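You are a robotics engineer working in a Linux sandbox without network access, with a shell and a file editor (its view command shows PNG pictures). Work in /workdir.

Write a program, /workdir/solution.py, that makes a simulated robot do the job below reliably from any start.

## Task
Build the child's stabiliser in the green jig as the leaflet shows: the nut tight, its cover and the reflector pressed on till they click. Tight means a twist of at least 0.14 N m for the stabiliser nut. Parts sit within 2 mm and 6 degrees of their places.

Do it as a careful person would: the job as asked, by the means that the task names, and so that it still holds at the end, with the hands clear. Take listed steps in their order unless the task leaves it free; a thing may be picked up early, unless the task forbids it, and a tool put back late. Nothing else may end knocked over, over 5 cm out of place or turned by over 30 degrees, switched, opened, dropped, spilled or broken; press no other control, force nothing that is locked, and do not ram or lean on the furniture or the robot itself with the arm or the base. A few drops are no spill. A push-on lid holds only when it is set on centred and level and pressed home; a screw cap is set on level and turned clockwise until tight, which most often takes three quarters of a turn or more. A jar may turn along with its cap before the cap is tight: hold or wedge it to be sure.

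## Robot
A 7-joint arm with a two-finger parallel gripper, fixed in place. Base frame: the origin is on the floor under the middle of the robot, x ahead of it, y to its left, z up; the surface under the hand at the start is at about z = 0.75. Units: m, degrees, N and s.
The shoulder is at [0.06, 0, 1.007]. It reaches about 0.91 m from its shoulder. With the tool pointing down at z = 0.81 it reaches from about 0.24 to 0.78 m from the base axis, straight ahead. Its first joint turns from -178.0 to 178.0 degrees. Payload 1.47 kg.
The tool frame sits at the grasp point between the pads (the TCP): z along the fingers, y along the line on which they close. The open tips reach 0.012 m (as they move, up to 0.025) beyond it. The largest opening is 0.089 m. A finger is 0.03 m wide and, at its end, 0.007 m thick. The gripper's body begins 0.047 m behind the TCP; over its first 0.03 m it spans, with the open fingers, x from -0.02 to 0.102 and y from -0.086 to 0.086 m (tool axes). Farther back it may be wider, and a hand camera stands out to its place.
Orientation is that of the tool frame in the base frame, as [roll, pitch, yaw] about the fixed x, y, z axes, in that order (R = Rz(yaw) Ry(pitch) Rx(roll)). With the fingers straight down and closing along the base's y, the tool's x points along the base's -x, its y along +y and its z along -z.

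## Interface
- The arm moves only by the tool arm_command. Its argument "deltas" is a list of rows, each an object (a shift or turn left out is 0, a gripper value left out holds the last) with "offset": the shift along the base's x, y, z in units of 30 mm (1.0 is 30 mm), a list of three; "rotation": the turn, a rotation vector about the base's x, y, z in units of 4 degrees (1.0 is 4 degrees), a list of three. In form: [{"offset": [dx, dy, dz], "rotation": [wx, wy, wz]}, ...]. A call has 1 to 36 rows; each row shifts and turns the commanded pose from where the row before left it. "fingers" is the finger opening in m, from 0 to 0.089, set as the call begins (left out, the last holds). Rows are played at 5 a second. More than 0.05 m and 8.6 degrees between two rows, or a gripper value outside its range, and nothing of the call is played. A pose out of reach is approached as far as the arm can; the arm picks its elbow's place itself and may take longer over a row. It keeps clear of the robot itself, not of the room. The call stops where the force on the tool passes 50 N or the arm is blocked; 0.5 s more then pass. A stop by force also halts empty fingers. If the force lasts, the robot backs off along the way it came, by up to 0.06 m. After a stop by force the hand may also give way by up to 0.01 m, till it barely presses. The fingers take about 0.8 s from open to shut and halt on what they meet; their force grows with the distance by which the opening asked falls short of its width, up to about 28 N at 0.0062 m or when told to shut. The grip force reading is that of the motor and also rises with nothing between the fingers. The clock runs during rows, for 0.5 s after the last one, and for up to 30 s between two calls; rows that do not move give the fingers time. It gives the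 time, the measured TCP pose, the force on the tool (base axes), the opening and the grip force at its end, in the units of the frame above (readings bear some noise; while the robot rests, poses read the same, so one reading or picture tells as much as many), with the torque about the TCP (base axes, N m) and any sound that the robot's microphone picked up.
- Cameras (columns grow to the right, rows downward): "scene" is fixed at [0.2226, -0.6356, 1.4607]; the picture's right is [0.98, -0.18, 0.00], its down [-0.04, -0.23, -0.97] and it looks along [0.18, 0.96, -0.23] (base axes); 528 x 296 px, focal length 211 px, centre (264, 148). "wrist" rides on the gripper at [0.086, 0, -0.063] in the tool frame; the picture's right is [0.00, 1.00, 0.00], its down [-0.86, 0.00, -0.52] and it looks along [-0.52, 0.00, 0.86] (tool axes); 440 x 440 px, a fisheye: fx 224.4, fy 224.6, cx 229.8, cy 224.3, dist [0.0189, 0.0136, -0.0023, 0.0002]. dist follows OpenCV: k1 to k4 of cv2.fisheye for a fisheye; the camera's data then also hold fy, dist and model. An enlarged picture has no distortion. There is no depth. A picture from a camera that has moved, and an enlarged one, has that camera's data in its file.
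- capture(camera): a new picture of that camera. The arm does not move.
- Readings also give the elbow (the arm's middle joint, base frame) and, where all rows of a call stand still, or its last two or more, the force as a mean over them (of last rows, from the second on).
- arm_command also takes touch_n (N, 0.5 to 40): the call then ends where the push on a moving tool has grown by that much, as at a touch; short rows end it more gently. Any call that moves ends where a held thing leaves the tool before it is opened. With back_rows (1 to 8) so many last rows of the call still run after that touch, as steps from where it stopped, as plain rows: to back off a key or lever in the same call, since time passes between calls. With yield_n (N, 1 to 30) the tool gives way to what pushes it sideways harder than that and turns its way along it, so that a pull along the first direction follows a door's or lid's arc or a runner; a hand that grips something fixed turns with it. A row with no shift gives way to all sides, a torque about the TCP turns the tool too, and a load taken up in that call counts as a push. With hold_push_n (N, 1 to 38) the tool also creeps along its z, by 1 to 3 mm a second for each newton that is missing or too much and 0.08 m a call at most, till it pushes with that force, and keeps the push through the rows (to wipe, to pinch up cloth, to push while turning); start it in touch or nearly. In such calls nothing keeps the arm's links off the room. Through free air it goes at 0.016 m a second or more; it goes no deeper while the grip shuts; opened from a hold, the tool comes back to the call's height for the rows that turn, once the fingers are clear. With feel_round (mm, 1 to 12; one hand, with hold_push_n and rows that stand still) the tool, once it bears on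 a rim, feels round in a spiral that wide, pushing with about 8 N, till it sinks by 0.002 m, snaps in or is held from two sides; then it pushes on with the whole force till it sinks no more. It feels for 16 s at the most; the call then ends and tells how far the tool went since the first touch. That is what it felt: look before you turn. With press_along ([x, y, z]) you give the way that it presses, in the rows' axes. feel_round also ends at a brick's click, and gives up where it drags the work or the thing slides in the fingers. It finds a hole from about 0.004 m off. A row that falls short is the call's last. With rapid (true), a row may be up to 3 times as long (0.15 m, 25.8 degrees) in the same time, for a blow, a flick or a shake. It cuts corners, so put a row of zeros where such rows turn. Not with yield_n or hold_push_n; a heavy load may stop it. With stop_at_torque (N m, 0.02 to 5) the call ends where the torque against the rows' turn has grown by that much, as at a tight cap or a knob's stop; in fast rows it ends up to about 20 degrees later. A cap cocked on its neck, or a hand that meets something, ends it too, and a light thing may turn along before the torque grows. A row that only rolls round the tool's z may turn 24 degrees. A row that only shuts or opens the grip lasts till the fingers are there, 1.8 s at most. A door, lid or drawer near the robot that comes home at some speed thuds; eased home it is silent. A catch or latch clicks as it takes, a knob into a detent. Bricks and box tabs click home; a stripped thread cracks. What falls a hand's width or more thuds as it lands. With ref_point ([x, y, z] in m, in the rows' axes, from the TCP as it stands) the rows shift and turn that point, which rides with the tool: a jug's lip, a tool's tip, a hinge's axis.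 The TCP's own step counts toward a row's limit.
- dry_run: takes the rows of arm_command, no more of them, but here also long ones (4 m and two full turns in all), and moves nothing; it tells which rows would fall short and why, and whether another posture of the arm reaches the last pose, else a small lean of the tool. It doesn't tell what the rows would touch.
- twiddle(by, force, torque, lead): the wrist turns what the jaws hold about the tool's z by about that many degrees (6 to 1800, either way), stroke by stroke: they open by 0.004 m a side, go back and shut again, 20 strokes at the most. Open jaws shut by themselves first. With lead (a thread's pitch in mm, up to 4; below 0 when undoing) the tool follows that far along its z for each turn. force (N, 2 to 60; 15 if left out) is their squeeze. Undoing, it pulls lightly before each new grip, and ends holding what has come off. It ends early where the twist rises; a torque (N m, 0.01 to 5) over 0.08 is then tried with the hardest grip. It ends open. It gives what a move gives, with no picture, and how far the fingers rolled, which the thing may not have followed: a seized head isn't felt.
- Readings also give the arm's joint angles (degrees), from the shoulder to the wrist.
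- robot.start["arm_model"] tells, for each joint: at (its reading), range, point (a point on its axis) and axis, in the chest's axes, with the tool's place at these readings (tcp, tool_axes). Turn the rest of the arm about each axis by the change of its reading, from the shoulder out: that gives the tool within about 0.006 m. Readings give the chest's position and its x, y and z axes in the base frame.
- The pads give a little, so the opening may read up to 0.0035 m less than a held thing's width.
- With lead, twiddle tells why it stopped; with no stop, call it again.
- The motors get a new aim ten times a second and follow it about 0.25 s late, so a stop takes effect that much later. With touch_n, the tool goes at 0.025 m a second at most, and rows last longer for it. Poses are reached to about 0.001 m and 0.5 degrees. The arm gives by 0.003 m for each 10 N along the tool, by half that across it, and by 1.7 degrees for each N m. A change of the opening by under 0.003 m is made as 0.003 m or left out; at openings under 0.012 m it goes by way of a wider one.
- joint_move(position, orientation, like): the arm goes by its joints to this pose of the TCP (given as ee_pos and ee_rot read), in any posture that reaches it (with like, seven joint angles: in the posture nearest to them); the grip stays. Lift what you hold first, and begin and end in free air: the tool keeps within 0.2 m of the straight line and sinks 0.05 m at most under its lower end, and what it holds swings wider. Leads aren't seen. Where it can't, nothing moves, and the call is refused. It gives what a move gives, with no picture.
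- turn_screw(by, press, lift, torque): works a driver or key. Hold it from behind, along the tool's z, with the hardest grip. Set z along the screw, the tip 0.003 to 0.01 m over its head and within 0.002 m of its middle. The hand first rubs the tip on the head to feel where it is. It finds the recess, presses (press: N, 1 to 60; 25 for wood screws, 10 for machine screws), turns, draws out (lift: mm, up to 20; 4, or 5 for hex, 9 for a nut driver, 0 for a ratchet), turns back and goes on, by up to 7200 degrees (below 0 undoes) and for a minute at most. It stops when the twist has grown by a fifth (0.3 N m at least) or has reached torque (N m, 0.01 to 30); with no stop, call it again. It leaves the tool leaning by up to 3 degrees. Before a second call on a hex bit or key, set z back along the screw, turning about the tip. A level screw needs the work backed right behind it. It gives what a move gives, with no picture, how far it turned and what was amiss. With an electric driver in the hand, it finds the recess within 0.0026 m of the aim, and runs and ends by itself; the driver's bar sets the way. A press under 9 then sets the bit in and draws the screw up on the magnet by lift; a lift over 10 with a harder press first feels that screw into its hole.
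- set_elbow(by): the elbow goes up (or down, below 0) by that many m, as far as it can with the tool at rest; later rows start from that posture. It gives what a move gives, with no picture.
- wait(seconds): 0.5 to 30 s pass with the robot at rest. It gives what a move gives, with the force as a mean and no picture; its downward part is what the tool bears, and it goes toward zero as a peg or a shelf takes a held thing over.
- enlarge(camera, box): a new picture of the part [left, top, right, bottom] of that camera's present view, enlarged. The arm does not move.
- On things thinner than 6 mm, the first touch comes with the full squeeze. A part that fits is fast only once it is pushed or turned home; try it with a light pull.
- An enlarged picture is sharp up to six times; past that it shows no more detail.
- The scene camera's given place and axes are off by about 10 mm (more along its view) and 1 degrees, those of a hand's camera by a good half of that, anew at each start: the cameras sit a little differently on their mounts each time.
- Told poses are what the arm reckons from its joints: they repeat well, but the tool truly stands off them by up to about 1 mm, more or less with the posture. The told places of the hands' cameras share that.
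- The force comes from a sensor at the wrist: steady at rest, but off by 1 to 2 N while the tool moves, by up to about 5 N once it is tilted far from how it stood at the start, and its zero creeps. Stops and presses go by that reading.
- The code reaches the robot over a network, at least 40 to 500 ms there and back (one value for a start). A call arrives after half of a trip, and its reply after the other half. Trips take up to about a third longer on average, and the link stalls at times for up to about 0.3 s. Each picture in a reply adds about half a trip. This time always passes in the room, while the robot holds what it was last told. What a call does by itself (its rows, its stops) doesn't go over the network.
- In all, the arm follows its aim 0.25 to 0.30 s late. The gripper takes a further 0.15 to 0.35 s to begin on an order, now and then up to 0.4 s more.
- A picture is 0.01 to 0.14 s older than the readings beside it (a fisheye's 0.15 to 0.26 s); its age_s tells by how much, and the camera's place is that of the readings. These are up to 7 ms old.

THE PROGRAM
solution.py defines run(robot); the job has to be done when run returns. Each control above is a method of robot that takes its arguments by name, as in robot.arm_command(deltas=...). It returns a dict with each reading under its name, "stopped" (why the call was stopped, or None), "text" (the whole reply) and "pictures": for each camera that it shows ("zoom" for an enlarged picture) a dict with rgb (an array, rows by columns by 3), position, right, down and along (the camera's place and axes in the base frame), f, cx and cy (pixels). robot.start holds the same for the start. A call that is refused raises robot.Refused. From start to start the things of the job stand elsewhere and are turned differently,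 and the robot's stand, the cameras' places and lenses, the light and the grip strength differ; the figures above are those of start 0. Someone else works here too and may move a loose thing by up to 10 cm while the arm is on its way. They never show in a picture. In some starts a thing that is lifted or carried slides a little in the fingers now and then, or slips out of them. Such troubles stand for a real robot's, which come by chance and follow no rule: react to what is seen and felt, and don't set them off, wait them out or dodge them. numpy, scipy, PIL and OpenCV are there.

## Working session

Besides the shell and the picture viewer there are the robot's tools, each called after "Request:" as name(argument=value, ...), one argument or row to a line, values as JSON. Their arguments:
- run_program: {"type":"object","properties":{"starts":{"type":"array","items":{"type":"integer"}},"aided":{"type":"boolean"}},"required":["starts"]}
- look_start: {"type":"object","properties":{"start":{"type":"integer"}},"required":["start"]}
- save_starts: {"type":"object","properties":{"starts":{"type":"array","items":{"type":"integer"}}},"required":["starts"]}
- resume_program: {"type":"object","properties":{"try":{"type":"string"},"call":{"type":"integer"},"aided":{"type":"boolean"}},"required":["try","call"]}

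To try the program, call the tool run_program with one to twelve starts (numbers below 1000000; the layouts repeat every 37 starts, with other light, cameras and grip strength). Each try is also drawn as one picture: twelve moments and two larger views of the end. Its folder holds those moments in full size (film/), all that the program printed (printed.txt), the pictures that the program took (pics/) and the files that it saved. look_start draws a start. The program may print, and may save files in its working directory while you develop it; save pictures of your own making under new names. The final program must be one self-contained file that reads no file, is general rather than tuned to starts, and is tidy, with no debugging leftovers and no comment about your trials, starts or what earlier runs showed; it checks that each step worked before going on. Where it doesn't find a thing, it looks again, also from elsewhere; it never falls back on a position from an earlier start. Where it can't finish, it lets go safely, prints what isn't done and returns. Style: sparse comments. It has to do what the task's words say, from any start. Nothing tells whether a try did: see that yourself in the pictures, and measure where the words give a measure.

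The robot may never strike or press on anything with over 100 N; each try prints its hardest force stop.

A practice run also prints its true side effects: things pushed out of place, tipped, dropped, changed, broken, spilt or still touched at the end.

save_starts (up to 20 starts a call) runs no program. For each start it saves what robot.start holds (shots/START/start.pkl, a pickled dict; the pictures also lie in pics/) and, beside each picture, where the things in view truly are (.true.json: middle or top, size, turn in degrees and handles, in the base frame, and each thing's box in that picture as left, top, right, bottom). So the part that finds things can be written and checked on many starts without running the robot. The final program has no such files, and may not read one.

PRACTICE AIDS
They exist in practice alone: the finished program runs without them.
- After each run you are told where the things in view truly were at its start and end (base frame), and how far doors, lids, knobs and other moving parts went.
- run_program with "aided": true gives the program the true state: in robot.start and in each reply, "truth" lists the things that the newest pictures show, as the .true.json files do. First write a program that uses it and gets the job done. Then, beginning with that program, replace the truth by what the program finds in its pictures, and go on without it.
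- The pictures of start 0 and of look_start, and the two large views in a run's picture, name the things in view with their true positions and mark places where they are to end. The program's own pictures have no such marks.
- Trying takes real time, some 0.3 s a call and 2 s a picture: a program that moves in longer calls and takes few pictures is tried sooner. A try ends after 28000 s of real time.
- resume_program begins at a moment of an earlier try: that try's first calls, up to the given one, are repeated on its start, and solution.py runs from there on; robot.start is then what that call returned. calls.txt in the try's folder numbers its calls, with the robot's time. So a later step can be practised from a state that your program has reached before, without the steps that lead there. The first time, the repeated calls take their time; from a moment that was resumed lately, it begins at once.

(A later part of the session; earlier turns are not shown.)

```bash
cd /workdir; cat src/c_things.py src/c_units.py
```

```text
# ---------------------------------------------------------------- the things

# The jig's frame lies on the bench under the socket, with x towards the post.
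PLATE = Box((-42, 168), (-30, 30), (0, 8))
POST = Box((127, 143), (-19, 19), (8, 102))
BOSS_TOP = 18.0
JIG_POINTS = np.vstack([Box((-42, 168), (-30, 30), (8, 8)).skin(5), POST.skin(5), drum(20, 8, 13), drum(17, 13, BOSS_TOP)])


def socket_shape(eye):
    return np.vstack([ring(16.9, BOSS_TOP), hexagon(17.6, BOSS_TOP)])


def jig_shape(eye):
    corners = [(-41.7, -29.8, 7.8), (167.6, -29.8, 7.8), (167.6, 29.8, 7.8), (-41.7, 29.8, 7.8)]
    rim = np.vstack([line(corners[k - 1], corners[k], (14, 44)[k % 2]) for k in range(4)])
    foot = near_side(rim, eye) * (1, 1, 0, 1, 1, 1)
    edges = np.vstack([socket_shape(eye), far_side(rim, eye), foot])
    return edges[~POST.hides(eye, edges[:, :3], 1.0)]


# The leaflet's frame lies in its sheet, at the middle of the lower edge, with y up the page.
SHEET = Box((-210, 210), (0, 306), (-2, 0))
SHEET_SLOPE = Frame((0, 0, 0), turn(60, 0, 0))
LEAFLET_POINTS = np.vstack([SHEET_SLOPE(Box((-210, 210), (0, 306), (1, 1)).skin(8)), Box((-210, 210), (160, 196), (2, 2)).skin(10)])


def sheet_shape(eye):
    corners = [(-210, 220, 0), (-210, 0, 0), (210, 0, 0), (210, 220, 0)]
    edges = np.vstack([line(a, b, 40) for a, b in zip(corners, corners[1:])])
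    return np.c_[SHEET_SLOPE(edges[:, :3]), edges[:, 3:] @ SHEET_SLOPE.R.T]


def greenness(view):
    red, yellow, _ = tints(view.smooth)
    return ramp(-red, 0.08, 0.2) * ramp(yellow, 0.0, 0.1)


def spot_jig(view, level):
    """The place of a green plate of the jig's size in a wide picture, which way round unknown."""
    points = ground((*view.eye.p[:2], level + 6), 0, 520, 520, 4.0)
    seen = view.shows(points)
    green = view.sample(greenness(view), view.project(points)) * seen
    bare = view.sample(ramp(tints(view.smooth)[0], 0.03, 0.09), view.project(points)) * seen
    best = (0.0, None)
    for yaw in range(0, 180, 4):
        x, y = np.abs(np.moveaxis(ground((0, 0, 0), -yaw, 132, 132, 4.0)[..., :2], -1, 0))
        inside, around = (x < 100) & (y < 27), (x < 122) & (y < 49) & ((x > 108) | (y > 35))
        score = cv2.filter2D(green, -1, inside / inside.sum()) * cv2.filter2D(bare, -1, around / around.sum())
        if score.max() > best[0]:
            middle = points.reshape(-1, 3)[score.argmax()]
            best = (score.max(), upright((*middle[:2], level), yaw))
    return best[1] if best[0] > 0.45 else None


def spot_leaflet(view, near, bench_tint, reach, swing):
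    """The leaflet's place, searched for round the frame given, or None."""
    red, yellow, light = tints(view.smooth)
    paper = ramp(red + yellow - sum(bench_tint[:2]), -0.12, -0.24) * ramp(red, -0.15, -0.08) * ramp(light - bench_tint[2], -0.5, -0.2)
    edges = sheet_shape(None)
    outward = np.cross(edges[:, 3:], SHEET_SLOPE.R[:, 2])
    scores, frames = [], [near]
    for step, turn_step in ((10, 3.0), (3, 1.0)):
        best, shifts = (0.0, frames[-1]), grid_of(reach, step)
        for angle in np.arange(-swing, swing + 0.1, turn_step):
            frame = frames[-1] * upright((0, 0, 0), angle)
            inner, outer = (view.sample(paper, view.project(frame(edges[::2, :3] + side * outward[::2]) + shifts[:, None]))
                            for side in (-step - 3, step + 3))
            score = (inner * (1 - outer)).mean(1)
            if score.max() > best[0]:
                best = (score.max(), frame.moved(shifts[score.argmax()]))
        scores.append(best[0])
        frames.append(best[1])
        reach, swing = 12, 3
    return fit([view], sheet_shape, frames[-1], (4, 4, 0, 0, 0, 1.5), (4, 2))[0] if max(scores) > 0.4 else None
# A part's frame lies at the foot of its axis.
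def can(radius, low, high, eye):
    top, foot = ring(radius, high), ring(radius, low)
    return np.vstack([top if eye[2] > high else near_side(top, eye), foot if eye[2] < low else near_side(foot, eye),
                      flanks(radius, low, high, eye)])


def bolt_shape(eye):
    head = hexagon(16.9, 6.4)
    head = head[~Box((-5, 5), (-5, 5), (6.4, 65)).hides(eye, head[:, :3])]
    if eye[2] < 65:
        return np.vstack([head, near_side(hexagon(16.9, 0), eye), near_side(ring(4.4, 64.7, 24), eye), flanks(4.9, 8, 63, eye, 20)])
    return np.vstack([head, tip_shape(eye - (0, 0, 65)) + (0, 0, 65, 0, 0, 0), flanks(4.9, 42, 62, eye)])


def tip_shape(eye):
    return np.vstack([ring(4.0, 0, 32), near_side(ring(4.85, -0.9, 32), eye)])


def washer_shape(eye):
    return np.vstack([ring(12.4, 2.4, 64), ring(5.55, 2.5, 40)])


def bush_shape(eye):
    if eye[2] < 34:
        return can(7.5, 0.3, 33.7, eye)
    return np.vstack([ring(5.3, 33.4), far_side(ring(7.5, 33.5), eye), flanks(7.5, 8, 32, eye)])


def wheel_shape(eye):
    rim = ring(46.95, 21.0, 96)
    return np.vstack([ring(7.8, 32.8), ring(14.7, 33.0), rim[~Box((-14, 14), (-14, 14), (0, 33)).hides(eye, rim[:, :3])]])


def nut_shape(eye):
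    return np.vstack([hexagon(16.9, 8.4), ring(5.3, 8.4, 32)])


def cover_shape(eye):
    return np.vstack([far_side(ring(12.0, 15.25, 64), eye), near_side(ring(12.8, 0.5, 64), eye), flanks(12.85, 1, 13, eye)])


def reflector_shape(eye):
    return np.vstack([ring(10.65, 13.5, 64), near_side(ring(11.4, 5.3), eye)])


# The leg's frame lies under its bolt hole, with x towards the slot.
LEG_BEND = [(0, 0), (65, 0), (99, 36), (152, 36)]
REFLECTOR_HOLE = 42.0


def leg_shape(eye):
    edges = [ring(5.35, 4, 32), ring(2.8, 4, 16, x=REFLECTOR_HOLE), ring(12.9, 4, 24, 90, 270), ring(12.9, 40, 24, -90, 90, 152)]
    for (x0, z0), (x1, z1) in zip(LEG_BEND, LEG_BEND[1:]):
        edges += [line((x0, y, z0 + 4), (x1, y, z1 + 4), 16) for y in (-12.9, 12.9)]
    return np.vstack(edges)


LEG_BOXES = [Box((-13, 66), (-13, 13), (0, 4)), Box((97, 165), (-13, 13), (36, 40)),
             Box((0, 50), (-13, 13), (0, 4), Frame((65, 0, 0), turn(0, -46.6, 0)))]
LEG_REST = [Box((-8, 152), (-22, 22), (-20, -12)), Box((8, 32), (-22, 22), (-12, 0)), Box((122, 150), (-22, 22), (-12, 36))]
PEG_BOARD = [Box((-25, 25), (-25, 25), (-20, -10)), Box((-3, 3), (-3, 3), (-10, 4))]


class Kind:
    """The fingers close to width round the point grip, and their lowest corner stays above low."""

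    def __init__(self, name, shape, width, grip, low, drums=(), boxes=(), period=0):
        self.name, self.shape, self.width, self.grip, self.low, self.period = name, shape, width, vec(*grip), low, period
        self.boxes = list(boxes) + [Box((-r, r), (-r, r), z) for r, *z in drums]
        self.body = np.vstack([box.skin() for box in boxes] + [drum(*size) for size in drums])
        self.middle = (self.body.min(0) + self.body.max(0)) / 2
        self.size = np.ptp(self.body, axis=0).max() / 2


BOLT = Kind("bolt", bolt_shape, 10, (0, 0, 52), 34, [(10, 0, 6.4), (5, 6.4, 65)], period=60)
WASHER = Kind("washer", washer_shape, 25, (0, 0, 2.5), -2, [(12.5, 0, 2.5)])
BUSH = Kind("bush", bush_shape, 15, (0, 0, 24), 10, [(7.5, 0, 34)])
WHEEL = Kind("wheel", wheel_shape, 30, (0, 0, 28), 21, [(58, 0, 21), (15, 21, 33)])
LEG = Kind("leg", leg_shape, 26, (58, 0, 2), -7, boxes=LEG_BOXES, period=360)
NUT = Kind("nut", nut_shape, 17, (0, 0, 5.5), 1.6, [(9.8, 0, 8.4)], period=60)
COVER = Kind("cover", cover_shape, 26, (0, 0, 9), 2, [(13, 0, 16), (6, 16, 18)])
REFLECTOR = Kind("reflector", reflector_shape, 23, (0, 0, 10), 6, [(2.6, 0, 5), (11.5, 5, 14.5)])


class Part:
    def __init__(self, kind, frame):
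        self.kind, self.frame = kind, frame

    @property
    def middle(self):
        return self.frame(self.kind.middle)

    def points(self):
        return self.frame(self.kind.body)


def colours(view, bench_tint, boxes):
    """Maps of how well each pixel of an enlarged picture shows each stuff, and of what is in sight."""
    red, yellow, light = (tint - bench for tint, bench in zip(tints(view.smooth), bench_tint))
    grey = ramp(red + yellow, -0.13, -0.25) * ramp(red, -0.36, -0.27) * ramp(red, 0.05, -0.03)
    maps = {"steel": grey * ramp(light, -0.85, -0.45), "black": grey * ramp(light, -0.25, -0.5),
            "pink": ramp(red, 0.1, 0.25) * ramp(yellow, -0.2, -0.35), "orange": ramp(red, 0.1, 0.2) * ramp(yellow, 0.2, 0.4),
            "brass": ramp(yellow, 0.15, 0.35) * ramp(red, 0.4, 0.3), "dark": ramp(light, -0.7, -1.3),
            "bench": ramp(np.abs(red + yellow), 0.2, 0.1) * ramp(np.abs(red), 0.12, 0.07) * ramp(light, -1.1, -0.8)}
    maps.update({"no " + name: 1 - shade for name, shade in maps.items()})
    pixels = np.dstack(np.meshgrid(*[np.arange(2.0, size, 4) for size in view.rgb.shape[1::-1]]))
    rays = np.dstack([(pixels - view.centre) / view.focal, np.ones(pixels.shape[:2])])
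    in_sight = cv2.erode(view.shows(view.eye(rays * 2000), boxes, 3.0).astype(np.float32), np.ones((3, 3)))
    return maps, cv2.resize(in_sight, view.rgb.shape[1::-1])


# A way to rest is the part's frame over a spot of the ground, and the stuffs that then show above that spot.
Rest = namedtuple("Rest", "frame marks headings")


def rings(z, *radii):
    return np.vstack([ring(r, z, 10)[:, :3] for r in radii])


def bars(x0, x1, y, z0, z1=None):
    return np.vstack([line((x0, side, z0), (x1, side, z0 if z1 is None else z1), 6)[:, :3] for side in (-y, y)])


def tipped(points):
    return Frame((-7, 0, 1.3), turn(0, 29, 0))(points)


def standing(*marks):
    return Rest(Frame((0, 0, 0)), marks, (0,))


def toppled(foot, angle, *marks):
    return Rest(Frame(foot, turn(0, angle, 0)), marks, range(0, 360, 10))


RESTS = {
    BOLT: [standing(("steel", rings(65, 2)), ("steel", rings(6.4, 7)), ("no steel", rings(6, 14)), ("no steel", rings(65, 9)))],
    WASHER: [standing(("steel", rings(2.5, 7.5, 10.5)), ("no steel", rings(2.5, 3.5)), ("no steel", rings(2.5, 15.5)))],
    BUSH: [standing(("brass", rings(34, 6.3)), ("dark", rings(34, 3)), ("no dark", rings(34, 6.8)), ("no brass", rings(34, 11)))],
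    WHEEL: [standing(("pink", rings(33, 11)), ("pink", rings(21, 44)), ("steel", rings(21, 52)), ("no pink", rings(21, 52)))],
    LEG: [Rest(Frame((-50, 0, 0)), (("steel", bars(-45, 15, 8, 4)), ("steel", bars(45, 110, 9, 40)), ("steel", bars(15, 49, 7, 4, 40)),
                                    ("no steel", bars(-50, 15, 18, 4)), ("no steel", bars(50, 110, 18, 40)),
                                    ("no steel", bars(66, 102, 1, 40)), ("no steel", rings(4, 2) - (50, 0, 0))), range(0, 360, 4))],
    NUT: [standing(("steel", rings(8.4, 7)), ("no steel", rings(8.4, 3)), ("no steel", rings(8.4, 12)))],
    COVER: [standing(("black", rings(16, 4, 9)), ("no black", rings(12, 17)))],
    REFLECTOR: [standing(("orange", rings(15, 3, 8)), ("no orange", rings(15, 13))),
                toppled((-7, 0, 1.3), 29, ("orange", tipped(rings(15, 3, 8))), ("no orange", tipped(rings(15, 13))))],
}


class Sight:
    """An enlarged picture sorted into stuffs."""

    def __init__(self, view, bench_tint, boxes):
        self.view = view
        self.maps, self.in_sight = colours(view, bench_tint, boxes)

    def read(self, stuff, points):
        """How much of the stuff shows at the points, and whether they are in sight."""
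        pixels = self.view.project(points)
        return self.view.sample(self.maps[stuff], pixels), self.view.sample(self.in_sight, pixels)

    def likeness(self, marks, spots, R):
        score, sure = np.ones(len(spots)), np.ones(len(spots))
        for stuff, points in marks:
            shade, seen = self.read(stuff, spots[:, None] + points @ R.T)
            score *= (shade * seen).sum(1) / (seen.sum(1) + 1e-6)
            sure = np.minimum(sure, ramp(seen.mean(1), 0.5, 0.9))
        return score, sure


def spot_parts(sights, rest, spots):
    """Scores and frames of the likeliest places of a part among the spots."""
    stuff, points = rest.marks[0]
    probe = points[0] if len(rest.headings) == 1 else UP * points[:, 2].mean()
    hints = [sight.read(stuff, spots + probe) for sight in sights]
    near = spots[sum(shade * seen for shade, seen in hints) > 0.3 * sum(seen for _, seen in hints) + 0.1][:30000]
    found = []
    for heading in rest.headings if len(near) else ():
        scores, sure = np.moveaxis([sight.likeness(rest.marks, near, turn(0, 0, heading)) for sight in sights], 1, 0)
        score = (scores * sure).sum(0) / np.maximum(sure.sum(0), 1)
        for _ in range(5):
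            best = score.argmax()
            if score[best] > 0.15:
                found.append((score[best], upright(near[best], heading) * rest.frame))
            score[norm(near - near[best]) < 15] = 0
    return sorted(found, key=lambda find: -find[0])
```

```bash
cd /workdir; cat src/d_site.py src/e_find.py
```

```text
# ---------------------------------------------------------------- the workplace

class Site:
    """What stands where, and how the hand gets round it."""

    def __init__(self, robot):
        self.arm = Arm(robot)
        self.camera = Camera(self.arm)
        self.level = 750.0
        self.jig = self.leaflet = self.bench_tint = None
        self.loose = []
        self.built = []
        self.stands = []
        self.clutter = np.zeros((0, 3))

    # -- keeping clear

    def screens(self):
        """What may hide a loose part."""
        boxes = [box.at(part.frame) for part in self.built if part.kind is not WHEEL for box in part.kind.boxes]
        return [SHEET.at(self.leaflet * SHEET_SLOPE), POST.at(self.jig)] + boxes

    def obstacles(self, without=()):
        points = [self.leaflet(LEAFLET_POINTS), self.jig(JIG_POINTS)] + [box.skin() for box in self.stands]
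        return np.vstack(points + [part.points() for part in self.loose + self.built if part not in without])

    def clearance(self, tool, gap, points, load=()):
        """The least distance, up to 25, from the hand and what it holds to the points and the bench."""
        boxes = hand_boxes(round(gap))
        middles, halves = np.array([box.middle for box in boxes]), np.array([box.half for box in boxes])
        heights = tool(middles)[:, 2] - halves @ np.abs(tool.R[2]) - self.level
        heights[:4] += 10
        least = min(25, heights.min(), norm(points - self.arm.wrist_point(tool)).min(initial=200) - 65)
        local = tool.local(points)
        near = local[(np.abs(local - (23, 0, -138)) < (105, 105, 185)).all(1)]
        least = box_distance(near[:, None], middles, halves).min(initial=least)
        for box in load:
            height = tool(box.frame(box.middle))[2] - box.half @ np.abs(tool.R[2] @ box.frame.R) - self.level
            least = min(height, box.distance(local).min(initial=least))
        return least

    def route(self, goal, load=()):
        """The lowest way to the goal that keeps clear of everything."""
        arm, points = self.arm, np.vstack([self.obstacles(), self.clutter])
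        ends = [arm.tool, goal]
        room = [self.clearance(end, arm.gap, points, load) - 1.5 for end in ends]

        def free(pose):
            need = [r + 0.2 * norm((pose.p - end.p)[:2]) + 0.3 * norm(turn_of(pose.R @ end.R.T)) for r, end in zip(room, ends)]
            if min(norm((pose.p - end.p)[:2]) for end in ends) < 1:
                need = [n - np.clip(r - 2, 0, 14) for n, r in zip(need, room)]
            return arm.stretch(pose) > 215 and self.clearance(pose, arm.gap, points, load) > min(14, *need)

        def leg(a, b, step):
            return [arm.pulled_in(pose) for pose in arm.between(a, b, step)[:-1]] + [b]

        lowest = min(end.p[2] for end in ends)
        for height, front in product(np.r_[lowest, np.arange(lowest + 15, self.level + 400, 20)], (None, 0, -50)):
            lifted = [arm.pulled_in(end.moved(UP * (height - end.p[2]))) if height > end.p[2] else end for end in ends]
            stops = [ends[0], *lifted, goal]
            if front is not None:
                stops[2:2] = [pose.moved(self.jig.R[:, 1] * min(0, front - self.jig.local(pose.p)[1])) for pose in lifted]
            legs = [(a, b) for a, b in zip(stops, stops[1:]) if norm(a.p - b.p) + norm(turn_of(a.R @ b.R.T)) > 0.01]
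            if all(free(pose) for a, b in legs for pose in leg(a, b, 15)):
                return [pose for a, b in legs for pose in [a] * 2 * (a is not ends[0]) + leg(a, b, 30)]
        raise Trouble("there is no free way for the hand")

    def go(self, goal, load=()):
        arm = self.arm
        if not arm.follow(self.route(goal, load)) or norm(arm.tool.p - goal.p) + norm(turn_of(arm.tool.R @ goal.R.T)) > 8:
            raise Trouble("the move ended early")

    def viewpoint(self, point, height, aside=(0, 0, 0)):
        """A pose from which the camera looks down on the point."""
        arm, mount, points = self.arm, self.camera.mount, self.obstacles()
        inward = (arm.shoulder - point) * (1, 1, 0)
        options = []
        for pull, roll, tilt in product(range(0, 281, 35), range(-150, 151, 30), (0, 15, 30)):
            eye = point + UP * height + aside + inward / norm(inward) * pull
            R = tool_frame(eye, bearing(-inward) - roll, tilt).R
            tool = Frame(eye - R @ mount.p, R)
            sight = tool.R.T @ (point - eye)
            off_best = np.degrees(np.arccos(sight @ turn(0, -16, 0)[:, 2] / norm(sight)))
            if off_best < 32 and arm.reaches(tool):
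                options.append((pull + 3 * off_best + 0.3 * abs(arm.wrist_roll(tool) - arm.wrist_roll(arm.tool)), len(options), eye, tool))
        for screens in (self.screens(), self.screens()[:1]):
            for _, _, eye, tool in sorted(options):
                if not any(box.hides(eye, point, 8) for box in screens) and self.clearance(tool, OPEN, points) > 20:
                    return tool
        raise Trouble("there is no place to look from")

    # -- finding the jig

    def find_jig(self):
        arm, camera = self.arm, self.camera
        arm.shift(UP * max(5, self.level + 370 - arm.tool.p[2]), fingers=OPEN / 1000)
        first = np.clip(bearing(arm.tool.p - arm.shoulder), -60, 60)
        headings = sorted(np.arange(-100, 101, 40), key=lambda h: abs(h - first))
        for heading in [first] + headings:
            self.swing_over(upright(arm.shoulder, heading)(420, 0, 0))
            plate = spot_jig(camera.wide(), self.level)
            if plate is None:
                continue
            self.swing_over(plate.p)
            wide = camera.wide()
            plate = spot_jig(wide, self.level)
            if plate is None:
                continue
            view = camera.close(plate.p, 125)
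            ways = [search(view, jig_shape, spins(plate * upright((-63 * side, 0, 0), 90 - 90 * side), range(-4, 5)), grid_of(12, 1))
                    for side in (1, -1)]
            sockets = [fit([view], socket_shape, way, (3, 3, 5, 0, 0, 2), (2, 1))[1] for way in ways]
            self.jig = fit([view], jig_shape, ways[int(np.argmax(sockets))], (3, 3, 5, 0, 0, 2), (2, 1))[0]
            if max(sockets) > 0.5:
                self.read_bench(wide)
                self.find_leaflet(wide)
                return
        raise Trouble("the jig was not found")

    def swing_over(self, point):
        out = point - self.arm.shoulder
        spot = upright((*self.arm.shoulder[:2], self.level + 360), bearing(out))(np.clip(np.hypot(*out[:2]) - 60, 340, 520), 0, 0)
        self.arm.swing_to(tool_frame(spot, bearing(out), 20))
        self.arm.rest()

    def read_bench(self, view):
        strip = ground(self.jig(0, -60, 0), self.jig.yaw, 180, 25, 5)
        self.bench_tint = np.median(np.array(tints(view.sample(view.smooth, view.project(strip))))[:, view.shows(strip)], axis=1)

    def find_leaflet(self, view):
        self.leaflet = spot_leaflet(view, self.leaflet or self.jig * upright((60, 120, 0)), self.bench_tint, 130, 27)
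        if self.leaflet is None:
            raise Trouble("the leaflet was not found")

    def calibrate(self):
        """Finds the jig's place and the camera's mount error together, from views all round."""
        views, points = [], self.obstacles()
        stations = [(60, 10, (30, -50, 210), 125), (120, 0, (0, -30, 160), 70), (180, 28, (10, 0, 170), 70),
                    (180, 0, (0, 0, 135), 60), (180, -18, (20, -10, 200), 125), (235, 0, (0, -10, 140), 60),
                    (-50, 0, (-20, -30, 170), 70), (0, 20, (-40, -30, 170), 70)]
        poses = [(tool_frame(self.jig(place), self.jig.yaw + yaw, tilt), radius) for yaw, tilt, place, radius in stations]
        for tool, radius in sorted(poses, key=lambda pose: self.arm.wrist_roll(pose[0])):
            if self.arm.reaches(tool) and self.clearance(tool, OPEN, points) > 22:
                self.go(tool)
                views.append(self.camera.close(self.jig(radius - 55, 0, 12), radius))
        if len(views) < 4:
            raise Trouble("too few views of the jig")
        seen = []
        for view in views:
            way = search(view, jig_shape, spins(self.jig, range(-2, 3)), grid_of(20, 0.8))
            seen.append(fit([view], jig_shape, way, (3, 3, 6, 1, 1, 2), (2.5, 1.2, 0.6))[0])

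        def unpack(x):
            return (self.jig.moved(x[:3]) * upright((0, 0, 0), x[3]), Frame(x[4:7], turn(*x[7:])))

        x = np.zeros(10)
        for reach in (1.0, 0.6, 0.4, 0.3):
            pairs = [match(view, jig_shape, way, reach) for view, way in zip(views, seen)]

            def misses(x):
                jig, error = unpack(x)
                return np.concatenate([softened(miss(jig, view.told * error), reach) * weight
                                       for view, (miss, weight) in zip(views, pairs)] + [x[4:7] / 20, x[7:] / 3])

            x = least_squares(misses, x, method="lm").x
            jig, error = unpack(x)
            for view in views:
                view.eye = view.told * error
            seen = [fit([view], jig_shape, jig, (0.4, 0.4, 0.4, 0, 0, 0), (0.6,))[0] for view in views]
        self.jig, self.camera.error, self.level = jig, error, jig.p[2]
        self.leaflet = self.leaflet.moved(UP * (self.level - self.leaflet.p[2]))
        if np.median([norm(way.p - jig.p) for way in seen]) > 0.8:
            raise Trouble("the views of the jig do not agree")


# ---------------------------------------------------------------- finding the parts

STATIONS = [(-380, 40), (-270, 190), (-250, 10), (-110, -10), (30, -30), (170, -30), (300, -10), (380, 150)]
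STANDS = {WASHER: PEG_BOARD, LEG: LEG_REST}
STAND_HEIGHT = 20.0


class Finder(Site):
    def __init__(self, robot):
        super().__init__(robot)
        self.wanted = []
        self.doubted = []
        self.bare = np.zeros((0, 4))
        self.surveys = 0

    def on_ground(self, points):
        """The points put down on the bench or on what stands there."""
        points = points * (1, 1, 0) + UP * self.level
        wheels = [Box((-48, 48), (-48, 48), (0, 21), part.frame) for part in self.built if part.kind is WHEEL]
        for box in [PLATE.at(self.jig)] + wheels:
            top = points * (1, 1, 0) + UP * box.frame(0, 0, box.span[2, 1])[2]
            points = np.where(box.distance(top - UP)[..., None] < 0, top, points)
        return points

    def sight(self, view):
        return Sight(view, self.bench_tint, self.screens())

    def survey(self):
        """Looks over the whole bench, each time from somewhat elsewhere, and lists the loose parts."""
        self.arm.fingers(OPEN)
        aside = upright((0, 0, 0), self.jig.yaw + 137 * self.surveys)(50 * (self.surveys > 0), 0, 0)
        stations = sorted(STATIONS, reverse=self.jig.local(self.arm.tool.p)[0] > 30)
        sights = []
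        for station in stations:
            point = self.jig(*station, 0)
            try:
                self.go(self.viewpoint(point, 330, aside))
            except Trouble:
                continue
            if station[0] == 30:
                self.find_leaflet(self.camera.wide())
            sights.append(self.camera.close(point, 175))
        sights = [self.sight(view) for view in sights]
        self.surveys += 1
        self.loose = [part for kind in dict.fromkeys(self.wanted) for part in self.detect(sights, kind)]
        self.map_bench(sights)

    def detect(self, sights, kind):
        spots = ground(self.jig(0, 90, 0), self.jig.yaw, 540, 215, 3 if kind.size > 40 else 1.5)
        found = [(score * (1 if rest is RESTS[kind][0] else 0.8), frame)
                 for rest in RESTS[kind] for score, frame in spot_parts(sights, rest, self.on_ground(spots))]
        if kind in STANDS:
            found += spot_parts(sights, RESTS[kind][0], spots + UP * STAND_HEIGHT)
        taken = [place for doubted, place in self.doubted if doubted is kind]
        taken += [part.middle for part in self.built if part.kind is kind]
        parts = []
        for score, frame in sorted(found, key=lambda find: -find[0]):
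            part = Part(kind, frame)
            if len(parts) < self.wanted.count(kind) and all(norm((part.middle - place)[:2]) > 20 for place in taken):
                parts.append(part)
                taken.append(part.middle)
                if self.on_stand(part):
                    self.stands += [box.at(frame) for box in STANDS[kind]]
        return parts

    def on_stand(self, part):
        return part.kind in STANDS and part.frame.lean < 8 and abs(part.frame.p[2] - self.level - STAND_HEIGHT) < 4

    def map_bench(self, sights):
        """Notes how wide the bare bench is at each spot, and what else lies about."""
        step = 3.0
        spots = ground(self.jig(0, 90, 0), self.jig.yaw, 540, 215, step)
        shades, seen = np.moveaxis([sight.read("bench", spots) for sight in sights], 1, 0)
        bare = cv2.medianBlur(((shades * seen).max(0) > 0.5).astype(np.uint8), 3)
        room = cv2.distanceTransform(bare, cv2.DIST_L2, 5) * step
        self.bare = np.dstack([spots, room])[::3, ::3].reshape(-1, 4)
        covered = cv2.morphologyEx(((seen.max(0) > 0.9) & (bare == 0)).astype(np.uint8), cv2.MORPH_OPEN, np.ones((4, 4)))
        clutter = spots[::2, ::2][covered[::2, ::2] > 0]
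        self.clutter = clutter[cKDTree(self.obstacles()[:, :2]).query(clutter[:, :2])[0] > 12] + UP * 12

    def free_spot(self, kind):
        """The nearest bare spot that is well away from other things, the assembly and the bench's edge."""
        spots, local = self.bare[:, :3], self.jig.local(self.bare[:, :3])
        room = np.minimum(self.bare[:, 3], cKDTree(self.obstacles()[:, :2]).query(spots[:, :2])[0]) - kind.size
        away = norm((spots - self.arm.shoulder)[:, :2])
        fine = (room > 12) & (local[:, 1] > -75) & (norm(local[:, :2]) > 100 + kind.size) & (away > 330) & (away < 640)
        if not fine.any():
            raise Trouble("there is no free spot on the bench")
        cost = norm(spots - self.arm.tool.p) - 12 * np.minimum(room, 45) + 4 * np.maximum(-40 - local[:, 1], 0)
        return spots[fine][cost[fine].argmin()]

    def look_at(self, part, margin=9):
        return self.camera.close(part.middle, part.kind.size * 1.1 + margin)

    def measure(self, part):
        """Takes a close look at a loose part, to find how it rests and where exactly; gives the picture."""
        kind = part.kind
        self.go(self.viewpoint(part.middle + UP * 5, 170))
        view = self.look_at(part, 18)
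        spots = ground(part.middle, 0, 16 + kind.size / 3, 16 + kind.size / 3, 1.0)
        spots = spots * (1, 1, 0) + UP * (self.level + STAND_HEIGHT) if self.on_stand(part) else self.on_ground(spots)
        sight, fits = self.sight(view), []
        for rest in RESTS[kind]:
            for score, frame in spot_parts([sight], rest, spots)[:1]:
                round_, turned = len(rest.headings) == 1 and not kind.period, len(rest.headings) > 1
                angles = (0,) if round_ else np.arange(-9, 9.1, 1.0) if turned else range(0, 60, 4)
                frame = search(view, kind.shape, spins(frame, angles, frame(kind.middle)), grid_of(3, 0.3), self.screens())
                frame, support = fit([view], kind.shape, frame, (2, 2, 0.3, 0, 0, 0 if round_ else 3), boxes=self.screens())
                fits.append((support + score / 3 + 0.05 * (rest is RESTS[kind][0]), support, frame))
        _, support, frame = max(fits, key=lambda f: f[0], default=(0, 0, None))
        if support < 0.5:
            self.doubted.append((kind, part.middle))
            raise Trouble(f"the {kind.name} is not where it seemed to be")
        part.frame = frame
        return view
```

```bash
cd /workdir; cat src/f_hand.py src/g_job.py dev.py off.py
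```

```text
# ---------------------------------------------------------------- picking and placing

TILTS = (0, 10, -10, 20, -20, 30, 38, 45, 52, 60)


def pad_depth(up, room, across):
    """How deep the fingertips may go past a point with that much room under it, in the tool's axes."""
    return (room - 15 * abs(up[0]) - across * up[0]) / -up[2]


def tilt_of(up):
    return np.degrees(np.arctan2(up[0], -up[2]))


class Hand(Finder):
    def __init__(self, robot):
        super().__init__(robot)
        self.held = self.grip = None

    def grips(self, part):
        """The tool frames from which the fingers can close on the part, with their merits."""
        kind, axis, point = part.kind, part.frame.R[:, 2], part.frame(part.kind.grip)
        height = point[2] - self.on_ground(point)[2]
        flats = kind is NUT and not 12 < part.frame.lean < 168
        yaws = (part.frame.yaw + 180,) if kind is LEG else part.frame.yaw + np.arange(0, 360, 15) if flats else \
            bearing(axis) + vec(0, 180) if 12 < part.frame.lean < 168 else range(0, 360, 10)
        for yaw, tilt in product(yaws, TILTS):
            R = tool_frame(point, yaw, tilt).R
            own_tilt = tilt_of(axis @ R)
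            merit = -abs(own_tilt) / 2 - abs(tilt) / 10 - flats * abs(wrap(yaw - part.frame.yaw - 30, 60)) / 2
            merit -= abs(self.arm.wrist_roll(Frame(point, R)) + 60) / 50
            for across in (0, 5, -5, 9, -9, 12, -12):
                depth = min(14, pad_depth(R[2], height - min(1.5, height / 5), across))
                if abs(own_tilt) < 62:
                    depth = min(depth, pad_depth(axis @ R, kind.grip[2] - kind.low, across))
                if depth > 1.8:
                    tool = Frame(point - R @ vec(across, 0, tip_depth(kind.width) - depth), R)
                    yield merit + 3 * min(depth, 15 - abs(across), 6) + depth / 4 - abs(across) / 4, tool

    def plan_pick(self, part, more=np.zeros((0, 3))):
        """The best tool frame and opening to take the part with, and the room that the hand then has.
        Where it is hemmed in, the hand stands aside and one closing finger sweeps it to the middle."""
        arm, width = self.arm, part.kind.width
        points, own = np.vstack([self.obstacles([part]), more]), part.points()
        points, clutter = (p[norm(p - part.middle) < 420] for p in (points, self.clutter))
        sides = (0,) if self.on_stand(part) else (0, 9, -9, 18, -18, 27, -27)
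        options = [(merit + spare / 2 - abs(side) / 2 - 8 * (side != 0), tool, side, width + spare + 2 * abs(side))
                   for merit, tool in self.grips(part) if arm.stretch(tool) < 650 for side in sides for spare in (14, 7)]
        best, plan = -np.inf, None
        for merit, tool, side, gap in sorted(options, key=lambda option: -option[0]):
            if merit + 34 <= best:
                break
            tool, need, room = tool.moved(tool.R[:, 1] * side), max(1, (best - merit - 10) / 3), 8
            if gap > OPEN or not arm.reaches(tool):
                continue
            for up, opening in [(0, gap), (0, width), (0, (gap + width) / 2)] + list(product((15, 35, 60, 90), (gap, width))):
                room = min(room, self.clearance(arm.pulled_in(tool.moved(UP * up)), opening, points))
                if room <= need:
                    break
            else:
                merit += 3 * room + 2 * min(self.clearance(tool, gap, clutter), 5)
                if merit > best and arm.reaches(tool.moved(UP * 40)) and self.clearance(tool.moved(UP * 4), gap, own) > 1:
                    best, plan = merit, (tool, gap, room)
        return plan

    def lower(self, goal, touch=4):
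        """Goes gently to the goal; tells whether it got there untouched."""
        near = goal.moved(UP * 4)
        if self.arm.tool.p[2] > near.p[2] + 2 and not self.arm.move(near, step=4.0, touch_n=touch):
            return False
        return self.arm.move(goal, step=1.5, touch_n=touch)

    def pick(self, part):
        kind, arm = part.kind, self.arm
        above = self.measure(part)
        plan = self.plan_pick(part)
        if plan is None:
            raise Trouble(f"the hand cannot get at the {kind.name}")
        tool, gap, _ = plan
        arm.fingers(gap)
        self.go(tool.moved(UP * (part.points()[:, 2].max() - part.frame(kind.grip)[2] + 28)))
        seen = self.pinpoint(part, above)
        tool = upright(seen(kind.grip), wrap(seen.yaw - part.frame.yaw) * bool(kind.period)) * tool.moved(-part.frame(kind.grip))
        part.frame = seen
        if not self.lower(tool, 5):
            if arm.tool.p[2] > tool.p[2] + 2:
                raise Trouble(f"the fingers met something beside the {kind.name}")
            arm.shift(UP * 1.0)
        grip = arm.tool.inverse() * part.frame
        arm.fingers(0)
        self.loose.remove(part)
        self.held, self.grip = part, grip.moved(-grip(kind.grip) * (0, 1, 0))
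        self.regauge()
        arm.shift(UP * 20, step=5)
        self.check_grip()

    def pinpoint(self, part, above):
        """The part's frame from the earlier picture and one taken just before the grip."""
        kind, view, screens = part.kind, self.look_at(part, 14), self.screens()
        slack = vec(2, 2, 0.7, 0, 0, 3 * bool(kind.period or part.frame.lean > 12))
        frame, _ = fit([above, view], kind.shape, part.frame, slack, boxes=screens)
        if fit([view], kind.shape, frame, slack / 10, (0.4,), screens)[1] < 0.55:
            ray = (part.middle - above.eye.p) / norm(part.middle - above.eye.p)
            frame = search(view, kind.shape, [part.frame], np.arange(-16, 12, 0.3)[:, None] * ray, screens)
            frame, _ = fit([above, view], kind.shape, frame, slack + (0, 0, 3, 4, 4, 0), (1.5, 1.0, 0.5, 0.3), screens)
            if fit([view], kind.shape, frame, slack / 10, (0.4,), screens)[1] < 0.45:
                raise Trouble(f"the {kind.name} is no longer where it was")
        return frame

    def check_grip(self):
        if abs(self.arm.gap - self.held.kind.width) > 4:
            raise Trouble(f"the {self.held.kind.name} is not in the fingers")

    def regauge(self):
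        """Finds how the part now sits in the fingers."""
        self.check_grip()
        part, kind = self.held, self.held.kind
        part.frame = self.arm.tool * self.grip
        view = self.camera.close(part.frame(25, 0, 4), 46) if kind is LEG else self.look_at(part)
        was = view.tool * self.grip
        axis, y = was.R[:, 2], view.tool.R[:, 1]
        axes, spin = np.c_[np.cross(y, axis), y, axis], 3 * (kind in (BOLT, NUT))
        starts = spins(was, range(0, 60, 4) if spin else (0,), axis=axis)
        frame, support = fit([view], kind.shape, search(view, kind.shape, starts, np.zeros((1, 3))), (1.5, 0.5, 0.15, 0, 0.3, spin), axes=axes)
        if support < 0.62:
            ray = (was(kind.grip) - view.eye.p) / norm(was(kind.grip) - view.eye.p)
            shifts = np.array([ray * a + np.cross(y, ray) * b for a in range(-12, 19, 2) for b in np.arange(-16, 16, 0.3)])
            slid = search(view, kind.shape, spins(was, range(-40, 41, 4), was(kind.grip), y), shifts)
            slid, slid_support = fit([view], kind.shape, slid, (3, 0.5, 3, 0, 4, spin), axes=axes)
            if slid_support > support + 0.15:
                frame, support = slid, slid_support
        if support < 0.4:
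            raise Trouble(f"the {kind.name} sits badly in the fingers")
        part.frame, self.grip = frame, view.tool.inverse() * frame

    def tool_for(self, frame):
        return frame * self.grip.inverse()

    def best_of(self, frames, lifts):
        """Of these places for the held part, the one that suits the hand best, or None."""
        arm, points, options = self.arm, self.obstacles(), []
        for frame in frames:
            tools = [self.tool_for(frame.moved(UP * up)) for up in lifts]
            if all(arm.reaches(tool) for tool in tools):
                room = [self.clearance(tool, arm.gap + 9, points) for tool in tools]
                if min(room) > -0.5:
                    side = abs(wrap(tool_angles(tools[0])[0] - self.jig.yaw - 180))
                    options.append((np.minimum(room, 12).sum() - side / 40, len(options), frame))
        return max(options)[2] if options else None

    def carry(self, frame):
        self.go(self.tool_for(frame), [box.at(self.grip) for box in self.held.kind.boxes])
        self.check_grip()

    def release(self):
        part, self.held = self.held, None
        part.frame = self.arm.tool * self.grip
        self.arm.fingers(part.kind.width + 9)
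        return part

    def put_down(self):
        """Stands the held part on a free spot, as upright as the hand allows."""
        kind = self.held.kind
        spot, y = self.free_spot(kind), self.grip.R[1]
        tilt = tilt_of(self.grip.R[:, 2])
        for lean in range(0, 181, 5):
            R = turn(*y * lean * np.sign(tilt))
            frame = Frame(spot - R @ kind.middle * (1, 1, 0) - UP * (kind.body @ R[2]).min(), R)
            frame = self.best_of(spins(frame, range(0, 360, 15), spot), (0, 30))
            if frame:
                self.carry(frame.moved(UP * 25))
                self.lower(self.tool_for(frame.moved(-UP * 12)), 3)
                self.check_grip()
                self.loose.append(self.release())
                self.arm.shift(UP * 45)
                return
        raise Trouble(f"the {kind.name} cannot be put down")


# ---------------------------------------------------------------- the job

# Each part's foot is lowered from the height at which it meets the assembly to its seat, and let go drop above that.
Step = namedtuple("Step", "name kind x entry seat drop")
STEPS = [Step("bolt", BOLT, 0, 18, 12, 0),
         Step("first washer", WASHER, 0, 77, 18.4, 2.5),
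         Step("bush", BUSH, 0, 77, 20.9, 0),
         Step("wheel", WHEEL, 0, 77, 20.9, 0),
         Step("second washer", WASHER, 0, 77, 55, 2),
         Step("leg", LEG, 0, 77, 57.5, 0),
         Step("third washer", WASHER, 0, 77, 61.5, 2.5),
         Step("nut", NUT, 0, 77, 73.5, 0),
         Step("cover", COVER, 0, 77, 64, 0),
         Step("reflector", REFLECTOR, REFLECTOR_HOLE, 61.5, 56.5, 0)]
NUT_SEAT = 64.0
TIGHT = 0.2


class Job(Hand):
    def __init__(self, robot):
        super().__init__(robot)
        self.todo = list(STEPS)
        self.wanted = [step.kind for step in STEPS]

    def build(self):
        self.find_jig()
        self.calibrate()
        self.survey()
        while self.todo:
            self.attempt(self.todo[0])
            self.wanted.remove(self.todo.pop(0).kind)

    def attempt(self, step):
        for _ in range(3):
            try:
                self.clear_way()
                self.mount(step)
                return
            except Trouble as trouble:
                print(f"{step.name}: {trouble}")
                if not self.recover():
                    self.survey()
        raise Trouble(f"the {step.name} could not be fitted")

    def recover(self):
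        """Frees the hand; tells whether it had a part to put down."""
        arm = self.arm
        arm.rest()
        arm.shift(UP * np.clip(self.level + 135 - arm.tool.p[2], 0, 70))
        if self.held and arm.gap > 3:
            try:
                self.put_down()
                return True
            except Trouble:
                if arm.gap > 3:
                    raise
        self.held = None
        return False

    def seat(self, step, height=None):
        return self.jig * Frame((step.x, 0, step.seat if height is None else height))

    def clear_way(self):
        """Moves aside the parts that the wheel and the leg would cover or hem in."""
        coming = [Part(step.kind, self.seat(step)) for step in self.todo if step.kind in (WHEEL, LEG)]
        if len(coming) < 2:
            return
        points = np.vstack([part.points() for part in coming])
        for part in [part for part in self.loose if part.kind not in (BOLT, BUSH, WHEEL, LEG)]:
            if norm((part.middle - self.jig.p)[:2]) < 130 and not self.on_stand(part):
                plan = self.plan_pick(part, points) if norm((part.middle - self.jig.p)[:2]) > 62 + part.kind.size else None
                if plan is None or plan[2] < 3:
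                    self.pick(part)
                    self.put_down()

    def fetch(self, kind):
        parts = [part for part in self.loose if part.kind is kind]
        if not parts:
            self.doubted = []
            raise Trouble(f"no {kind.name} was found")
        self.pick(min(parts, key=lambda part: (self.on_stand(part), norm(part.middle - self.arm.shoulder))))

    def height(self):
        return (self.arm.tool * self.grip).p[2] - self.level

    def plan_seat(self, step):
        frames = spins(self.seat(step), range(0, 360, step.kind.period or 10))
        seat = self.best_of(frames, (step.drop + 2, step.entry - step.seat + 2, step.entry - step.seat + 20))
        if seat is None:
            raise Trouble(f"the {step.kind.name} needs another grip")
        return seat

    def mount(self, step):
        kind, arm, rise = step.kind, self.arm, step.entry - step.seat
        self.fetch(kind)
        self.carry(self.plan_seat(step).moved(UP * (rise + 15)))
        self.regauge()
        seat = self.plan_seat(step)
        self.carry(seat.moved(UP * (rise + 15)))
        self.lower(self.tool_for(seat.moved(UP * (rise + 2))))
        self.regauge()
        arm.move(self.tool_for(seat.moved(UP * (step.drop or -3))), step=1.5, touch_n=4)
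        self.check_grip()
        if kind in (COVER, REFLECTOR):
            self.report('touch')
            arm.shift(-UP * 14, step=1.0, touch_n=30)
            self.report('press')
        elif self.height() > step.seat + step.drop + 2:
            self.report('stuck')
            arm.play(still(8), hold_push_n=8, feel_round=3, press_along=[0, 0, -1])
            self.report('felt')
            arm.shift(UP * (step.seat + (step.drop or -3) - self.height()), step=1.5, touch_n=4)
            if self.height() > step.seat + step.drop + 2:
                raise Trouble(f"the {kind.name} does not go on")
        self.report('in')
        self.check_grip()
        part = self.release()
        part.frame = seat
        self.built.append(part)
        arm.shift(UP * (rise + 30))
        self.report('look', self.seated(part))
        if kind is NUT:
            self.tighten(part)

    def seated(self, part):
        view = self.look_at(part)
        kind = part.kind
        frame = search(view, kind.shape, spins(part.frame, range(0, 60, 4) if kind.period == 60 else (0,)), np.arange(-2, 2.1, 0.25)[:, None] * UP)
        frame, support = fit([view], kind.shape, frame, (0.3, 0.3, 1, 0, 0, 1.0 * bool(kind.period)))
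        part.frame = frame
        return self.jig.local(frame.p), round(support, 2)

    def tighten(self, nut):
        arm = self.arm
        for _ in range(6):
            yaw = self.jig.yaw + 180 + wrap(nut.frame.yaw + 30 - self.jig.yaw - 180, 60)
            tool = tool_frame((*nut.frame.p[:2], nut.frame.p[2] + NUT.low + tip_depth(NUT.width)), yaw)
            self.go(tool.moved(UP * 25))
            self.lower(tool)
            reply = arm.twiddle(by=1800, force=15, torque=TIGHT, lead=1.5)
            nut.frame = nut.frame.moved(UP * (reply["ee_pos"][2] * 1000 - tool.p[2] - 1))
            self.report('look', self.seated(nut))
            if reply["stopped"]:
                return

    def report(self, *a):
        pass


def run(robot):
    job = Job(robot)
    try:
        job.build()
    except Trouble as trouble:
        print(f"Not done: {', '.join(step.name for step in job.todo)} ({trouble})")

import pickle,time
np.set_printoptions(precision=1,suppress=True,linewidth=190)
_log=open('log.txt','w')
def log(*a): print(*a,file=_log,flush=True)
_fit=fit; _n=[0]
def _draw(view,pts,img):
    for p in view.project(pts):
        if np.isfinite(p).all() and abs(p).max()<5000: cv2.circle(img,(int(round(p[0]*8)),int(round(p[1]*8))),6,(255,0,0),-1,cv2.LINE_AA,3)
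def dump(v): return dict(rgb=v.rgb,told=(v.told.p,v.told.R),eye=(v.eye.p,v.eye.R),tool=(v.tool.p,v.tool.R),gap=v.gap,focal=v.focal,centre=v.centre,dist=v.dist)
import sys
def fit(views,shape,frame,*a,**k):
    F,s=_fit(views,shape,frame,*a,**k)
    if shape not in (jig_shape,sheet_shape,socket_shape):
        v=views[-1]; img=v.rgb.copy(); _draw(v,F(v.outline(shape,F)[::2,:3]),img); _n[0]+=1
        who=sys._getframe(1).f_code.co_name
        cv2.imwrite(f'o{_n[0]:03d}_{shape.__name__[:-6]}_{who}_{int(s*100)}.jpg',img[...,::-1])
        pickle.dump((dump(v),(frame.p,frame.R),(F.p,F.R)),open(f'v{_n[0]:03d}.pkl','wb'))
        log(f'     o{_n[0]:03d} {who} {shape.__name__[:-6]} {s:.2f}',JOB[0].jig.local(F.p),f'lean {F.lean:.0f} moved',JOB[0].arm.tool.R.T@(F.p-frame.p))
    return F,s
JOB=[None]
def _extra(r):
    known=('time','ee_pos','ee_rot','wrist_force','mean force','ft_torque','finger_gap','grasp_force','joint angles','elbow','chest position','chest axes','text','pictures','truth','stopped')
    return {k:v for k,v in r.items() if k not in known and 'joints allow' not in k and 'stopped in' not in k}
def _report(s,t,*a):
    arm=s.arm
    log('  ',t,*(a or ('foot',s.jig.local((arm.tool*s.grip).p),'F',arm.force,'gap',round(arm.gap,1),(arm.reply['stopped'] or '')[:70],_extra(arm.reply))))
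Job.report=_report
_read=Arm.read
def read(s,r):
    x=_extra(r); st=r.get('stopped') or ''
    if hasattr(s,'reply') and (x or (st and 'changed by as much' not in st)): log('      reply',r['time'],st[:110],x)
    return _read(s,r)
Arm.read=read
def _wrap(cls,name,after=None):
    f=getattr(cls,name)
    def g(s,*a,**k):
        JOB[0]=s; t=time.process_time()
        if not after: log(f'[{s.arm.reply["time"]:.0f}s] {name}',*[getattr(x,'name',None) or x.kind.name for x in a])
        try: r=f(s,*a,**k)
        except Trouble as e: log('  TROUBLE in',name,e); raise
        if after: log(f'  {name} cpu {time.process_time()-t:.1f}',after(s,r,*a))
        return r
    setattr(cls,name,g)
for _m in ('mount','pick','put_down','recover'): _wrap(Job,_m)
_wrap(Job,'calibrate',lambda s,r:(s.jig.p,round(s.jig.yaw,1)))
_wrap(Job,'survey',lambda s,r:' '.join(p.kind.name[:4]+str(s.jig.local(p.frame.p).round().astype(int).tolist()).replace(' ','')+(f'^{p.frame.lean:.0f}' if p.frame.lean>1 else '') for p in s.loose)+f' clutter {len(s.clutter)}')
_wrap(Job,'plan_pick',lambda s,r,p,*a:p.kind.name+' '+(f'angles {np.round(tool_angles(r[0]))} gap {r[1]} room {r[2]:.1f} pad {r[0].local(p.frame(p.kind.grip))}' if r else 'None'))
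_sight=Finder.map_bench
def map_bench(s,sights):
    pickle.dump(dict(views=[dump(x.view) for x in sights],jig=(s.jig.p,s.jig.R),leaflet=(s.leaflet.p,s.leaflet.R),tint=s.bench_tint,built=[(p.kind.name,p.frame.p,p.frame.R) for p in s.built]),open(f'survey{s.surveys}.pkl','wb'))
    return _sight(s,sights)
Finder.map_bench=map_bench
NAMES={'stabiliser axle bolt':'bolt','stabiliser washer':'washer','brass wheel bush':'bush','pink stabiliser wheel':'wheel','white stabiliser leg':'leg','stabiliser nut':'nut','black nut cover':'cover','round orange reflector':'reflector'}
TRUTH=[[]]
_init=Arm.__init__
def _arm_init(s,robot):
    en=robot.enlarge
    def enlarge(**k):
        r=en(**k); TRUTH[0]=r.get('truth') or []; return r
    robot.enlarge=enlarge; _init(s,robot)
Arm.__init__=_arm_init
def _true(s,part):
    t=[x for x in TRUTH[0] if NAMES.get(x['name'])==part.kind.name]
    if not t: return ''
    x=min(t,key=lambda x:norm(vec(*x['centre'])*1e3-part.middle))
    return f"true-est {vec(*x['centre'])*1e3-part.middle} tilt {x['tilt']} est {part.frame.lean:.0f}"
_wrap(Job,'measure',lambda s,r,p:_true(s,p))
_wrap(Job,'regauge',lambda s,r:_true(s,s.held)+f' gap {s.arm.gap:.1f}')
import pickle,glob,sys,time
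for f in sorted(glob.glob('/workdir/src/*.py')): exec(compile(open(f).read(),f,'exec'))
np.set_printoptions(precision=2,suppress=True,linewidth=170)
from PIL import Image
def mk(d):
    v=View.__new__(View)
    v.rgb=d['rgb']; v.smooth=cv2.GaussianBlur(v.rgb.astype(np.float32),(0,0),0.8)
    v.told=Frame(*d['told']); v.eye=Frame(*d['eye']); v.tool=Frame(*d['tool']); v.gap=d['gap']; v.focal=d['focal']; v.centre=d['centre']; v.dist=d['dist']
    return v
def load(run):
    L=pickle.load(open(f'/workdir/runs/{run}/log.pkl','rb'))
    L['cal']=[mk(d) for d in L['cal']]
    L['views']=[(mk(a),mk(b)) for a,b in L['views']]
    L['jig']=Frame(*L['jig']); L['leaflet']=Frame(*L['leaflet'])
    return L
RUNS=['009_start0']+[f'010_start{k}' for k in (1,2,4,7,8,9,12,13,16,18)]
def draw(view,pts,img=None,k=2,col=(255,0,0),r=1):
    if img is None: img=cv2.resize(view.rgb,None,fx=k,fy=k,interpolation=cv2.INTER_CUBIC)
    for p in (view.project(pts)+0.5)*k-0.5:
        if np.isfinite(p).all() and abs(p).max()<5000: cv2.circle(img,(int(round(p[0]*8)),int(round(p[1]*8))),r*6,col,-1,cv2.LINE_AA,3)
    return img
def sheet(ims,cols,size=None,out='/workdir/pics/a.png'):
    if size: ims=[cv2.resize(i,(size,int(size*i.shape[0]/i.shape[1])),interpolation=cv2.INTER_AREA if size<i.shape[1] else cv2.INTER_CUBIC) for i in ims]
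    h=max(i.shape[0] for i in ims); w=max(i.shape[1] for i in ims)
    o=np.zeros((h*((len(ims)+cols-1)//cols),w*cols,3),np.uint8)
    for k,i in enumerate(ims): o[k//cols*h:k//cols*h+i.shape[0],k%cols*w:k%cols*w+i.shape[1]]=i
    Image.fromarray(o).save(out)
import json
def pic(path,E=Frame((0,0,0)),gap=88):
    d=json.load(open(path+'.json')); d=dict(d); d['rgb']=np.array(Image.open(path+'.png').convert('RGB'))
    return d
NAMES={'stabiliser axle bolt':BOLT,'stabiliser washer':WASHER,'brass wheel bush':BUSH,'pink stabiliser wheel':WHEEL,'white stabiliser leg':LEG,'stabiliser nut':NUT,'black nut cover':COVER,'round orange reflector':REFLECTOR}
def truth(L):
    o=[]
    for x in L['truth']:
        if x['name'] in NAMES:
            k=NAMES[x['name']]; F=upright((x['centre'][0]*1e3,x['centre'][1]*1e3,x['foot_top_z'][0]*1e3),x['yaw'])
            o.append(Part(k,F*Frame((-76,0,0)) if k is LEG else F))
    return o
def screens(L): return [SHEET.at(L['leaflet']*SHEET_SLOPE),POST.at(L['jig'])]
def survey(run,k):
    d=pickle.load(open(f'/workdir/runs/{run}/survey{k}.pkl','rb')); d['views']=[mk(v) for v in d['views']]; d['jig']=Frame(*d['jig']); d['leaflet']=Frame(*d['leaflet']); return d
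def crop(v,p,r,size=300):
    x,y=v.project(p); h=r*v.scale(p); k=size/2/h
    return cv2.warpAffine(v.rgb,np.array([[k,0,size/2-k*x],[0,k,size/2-k*y]]),(size,size),flags=cv2.INTER_CUBIC)
```

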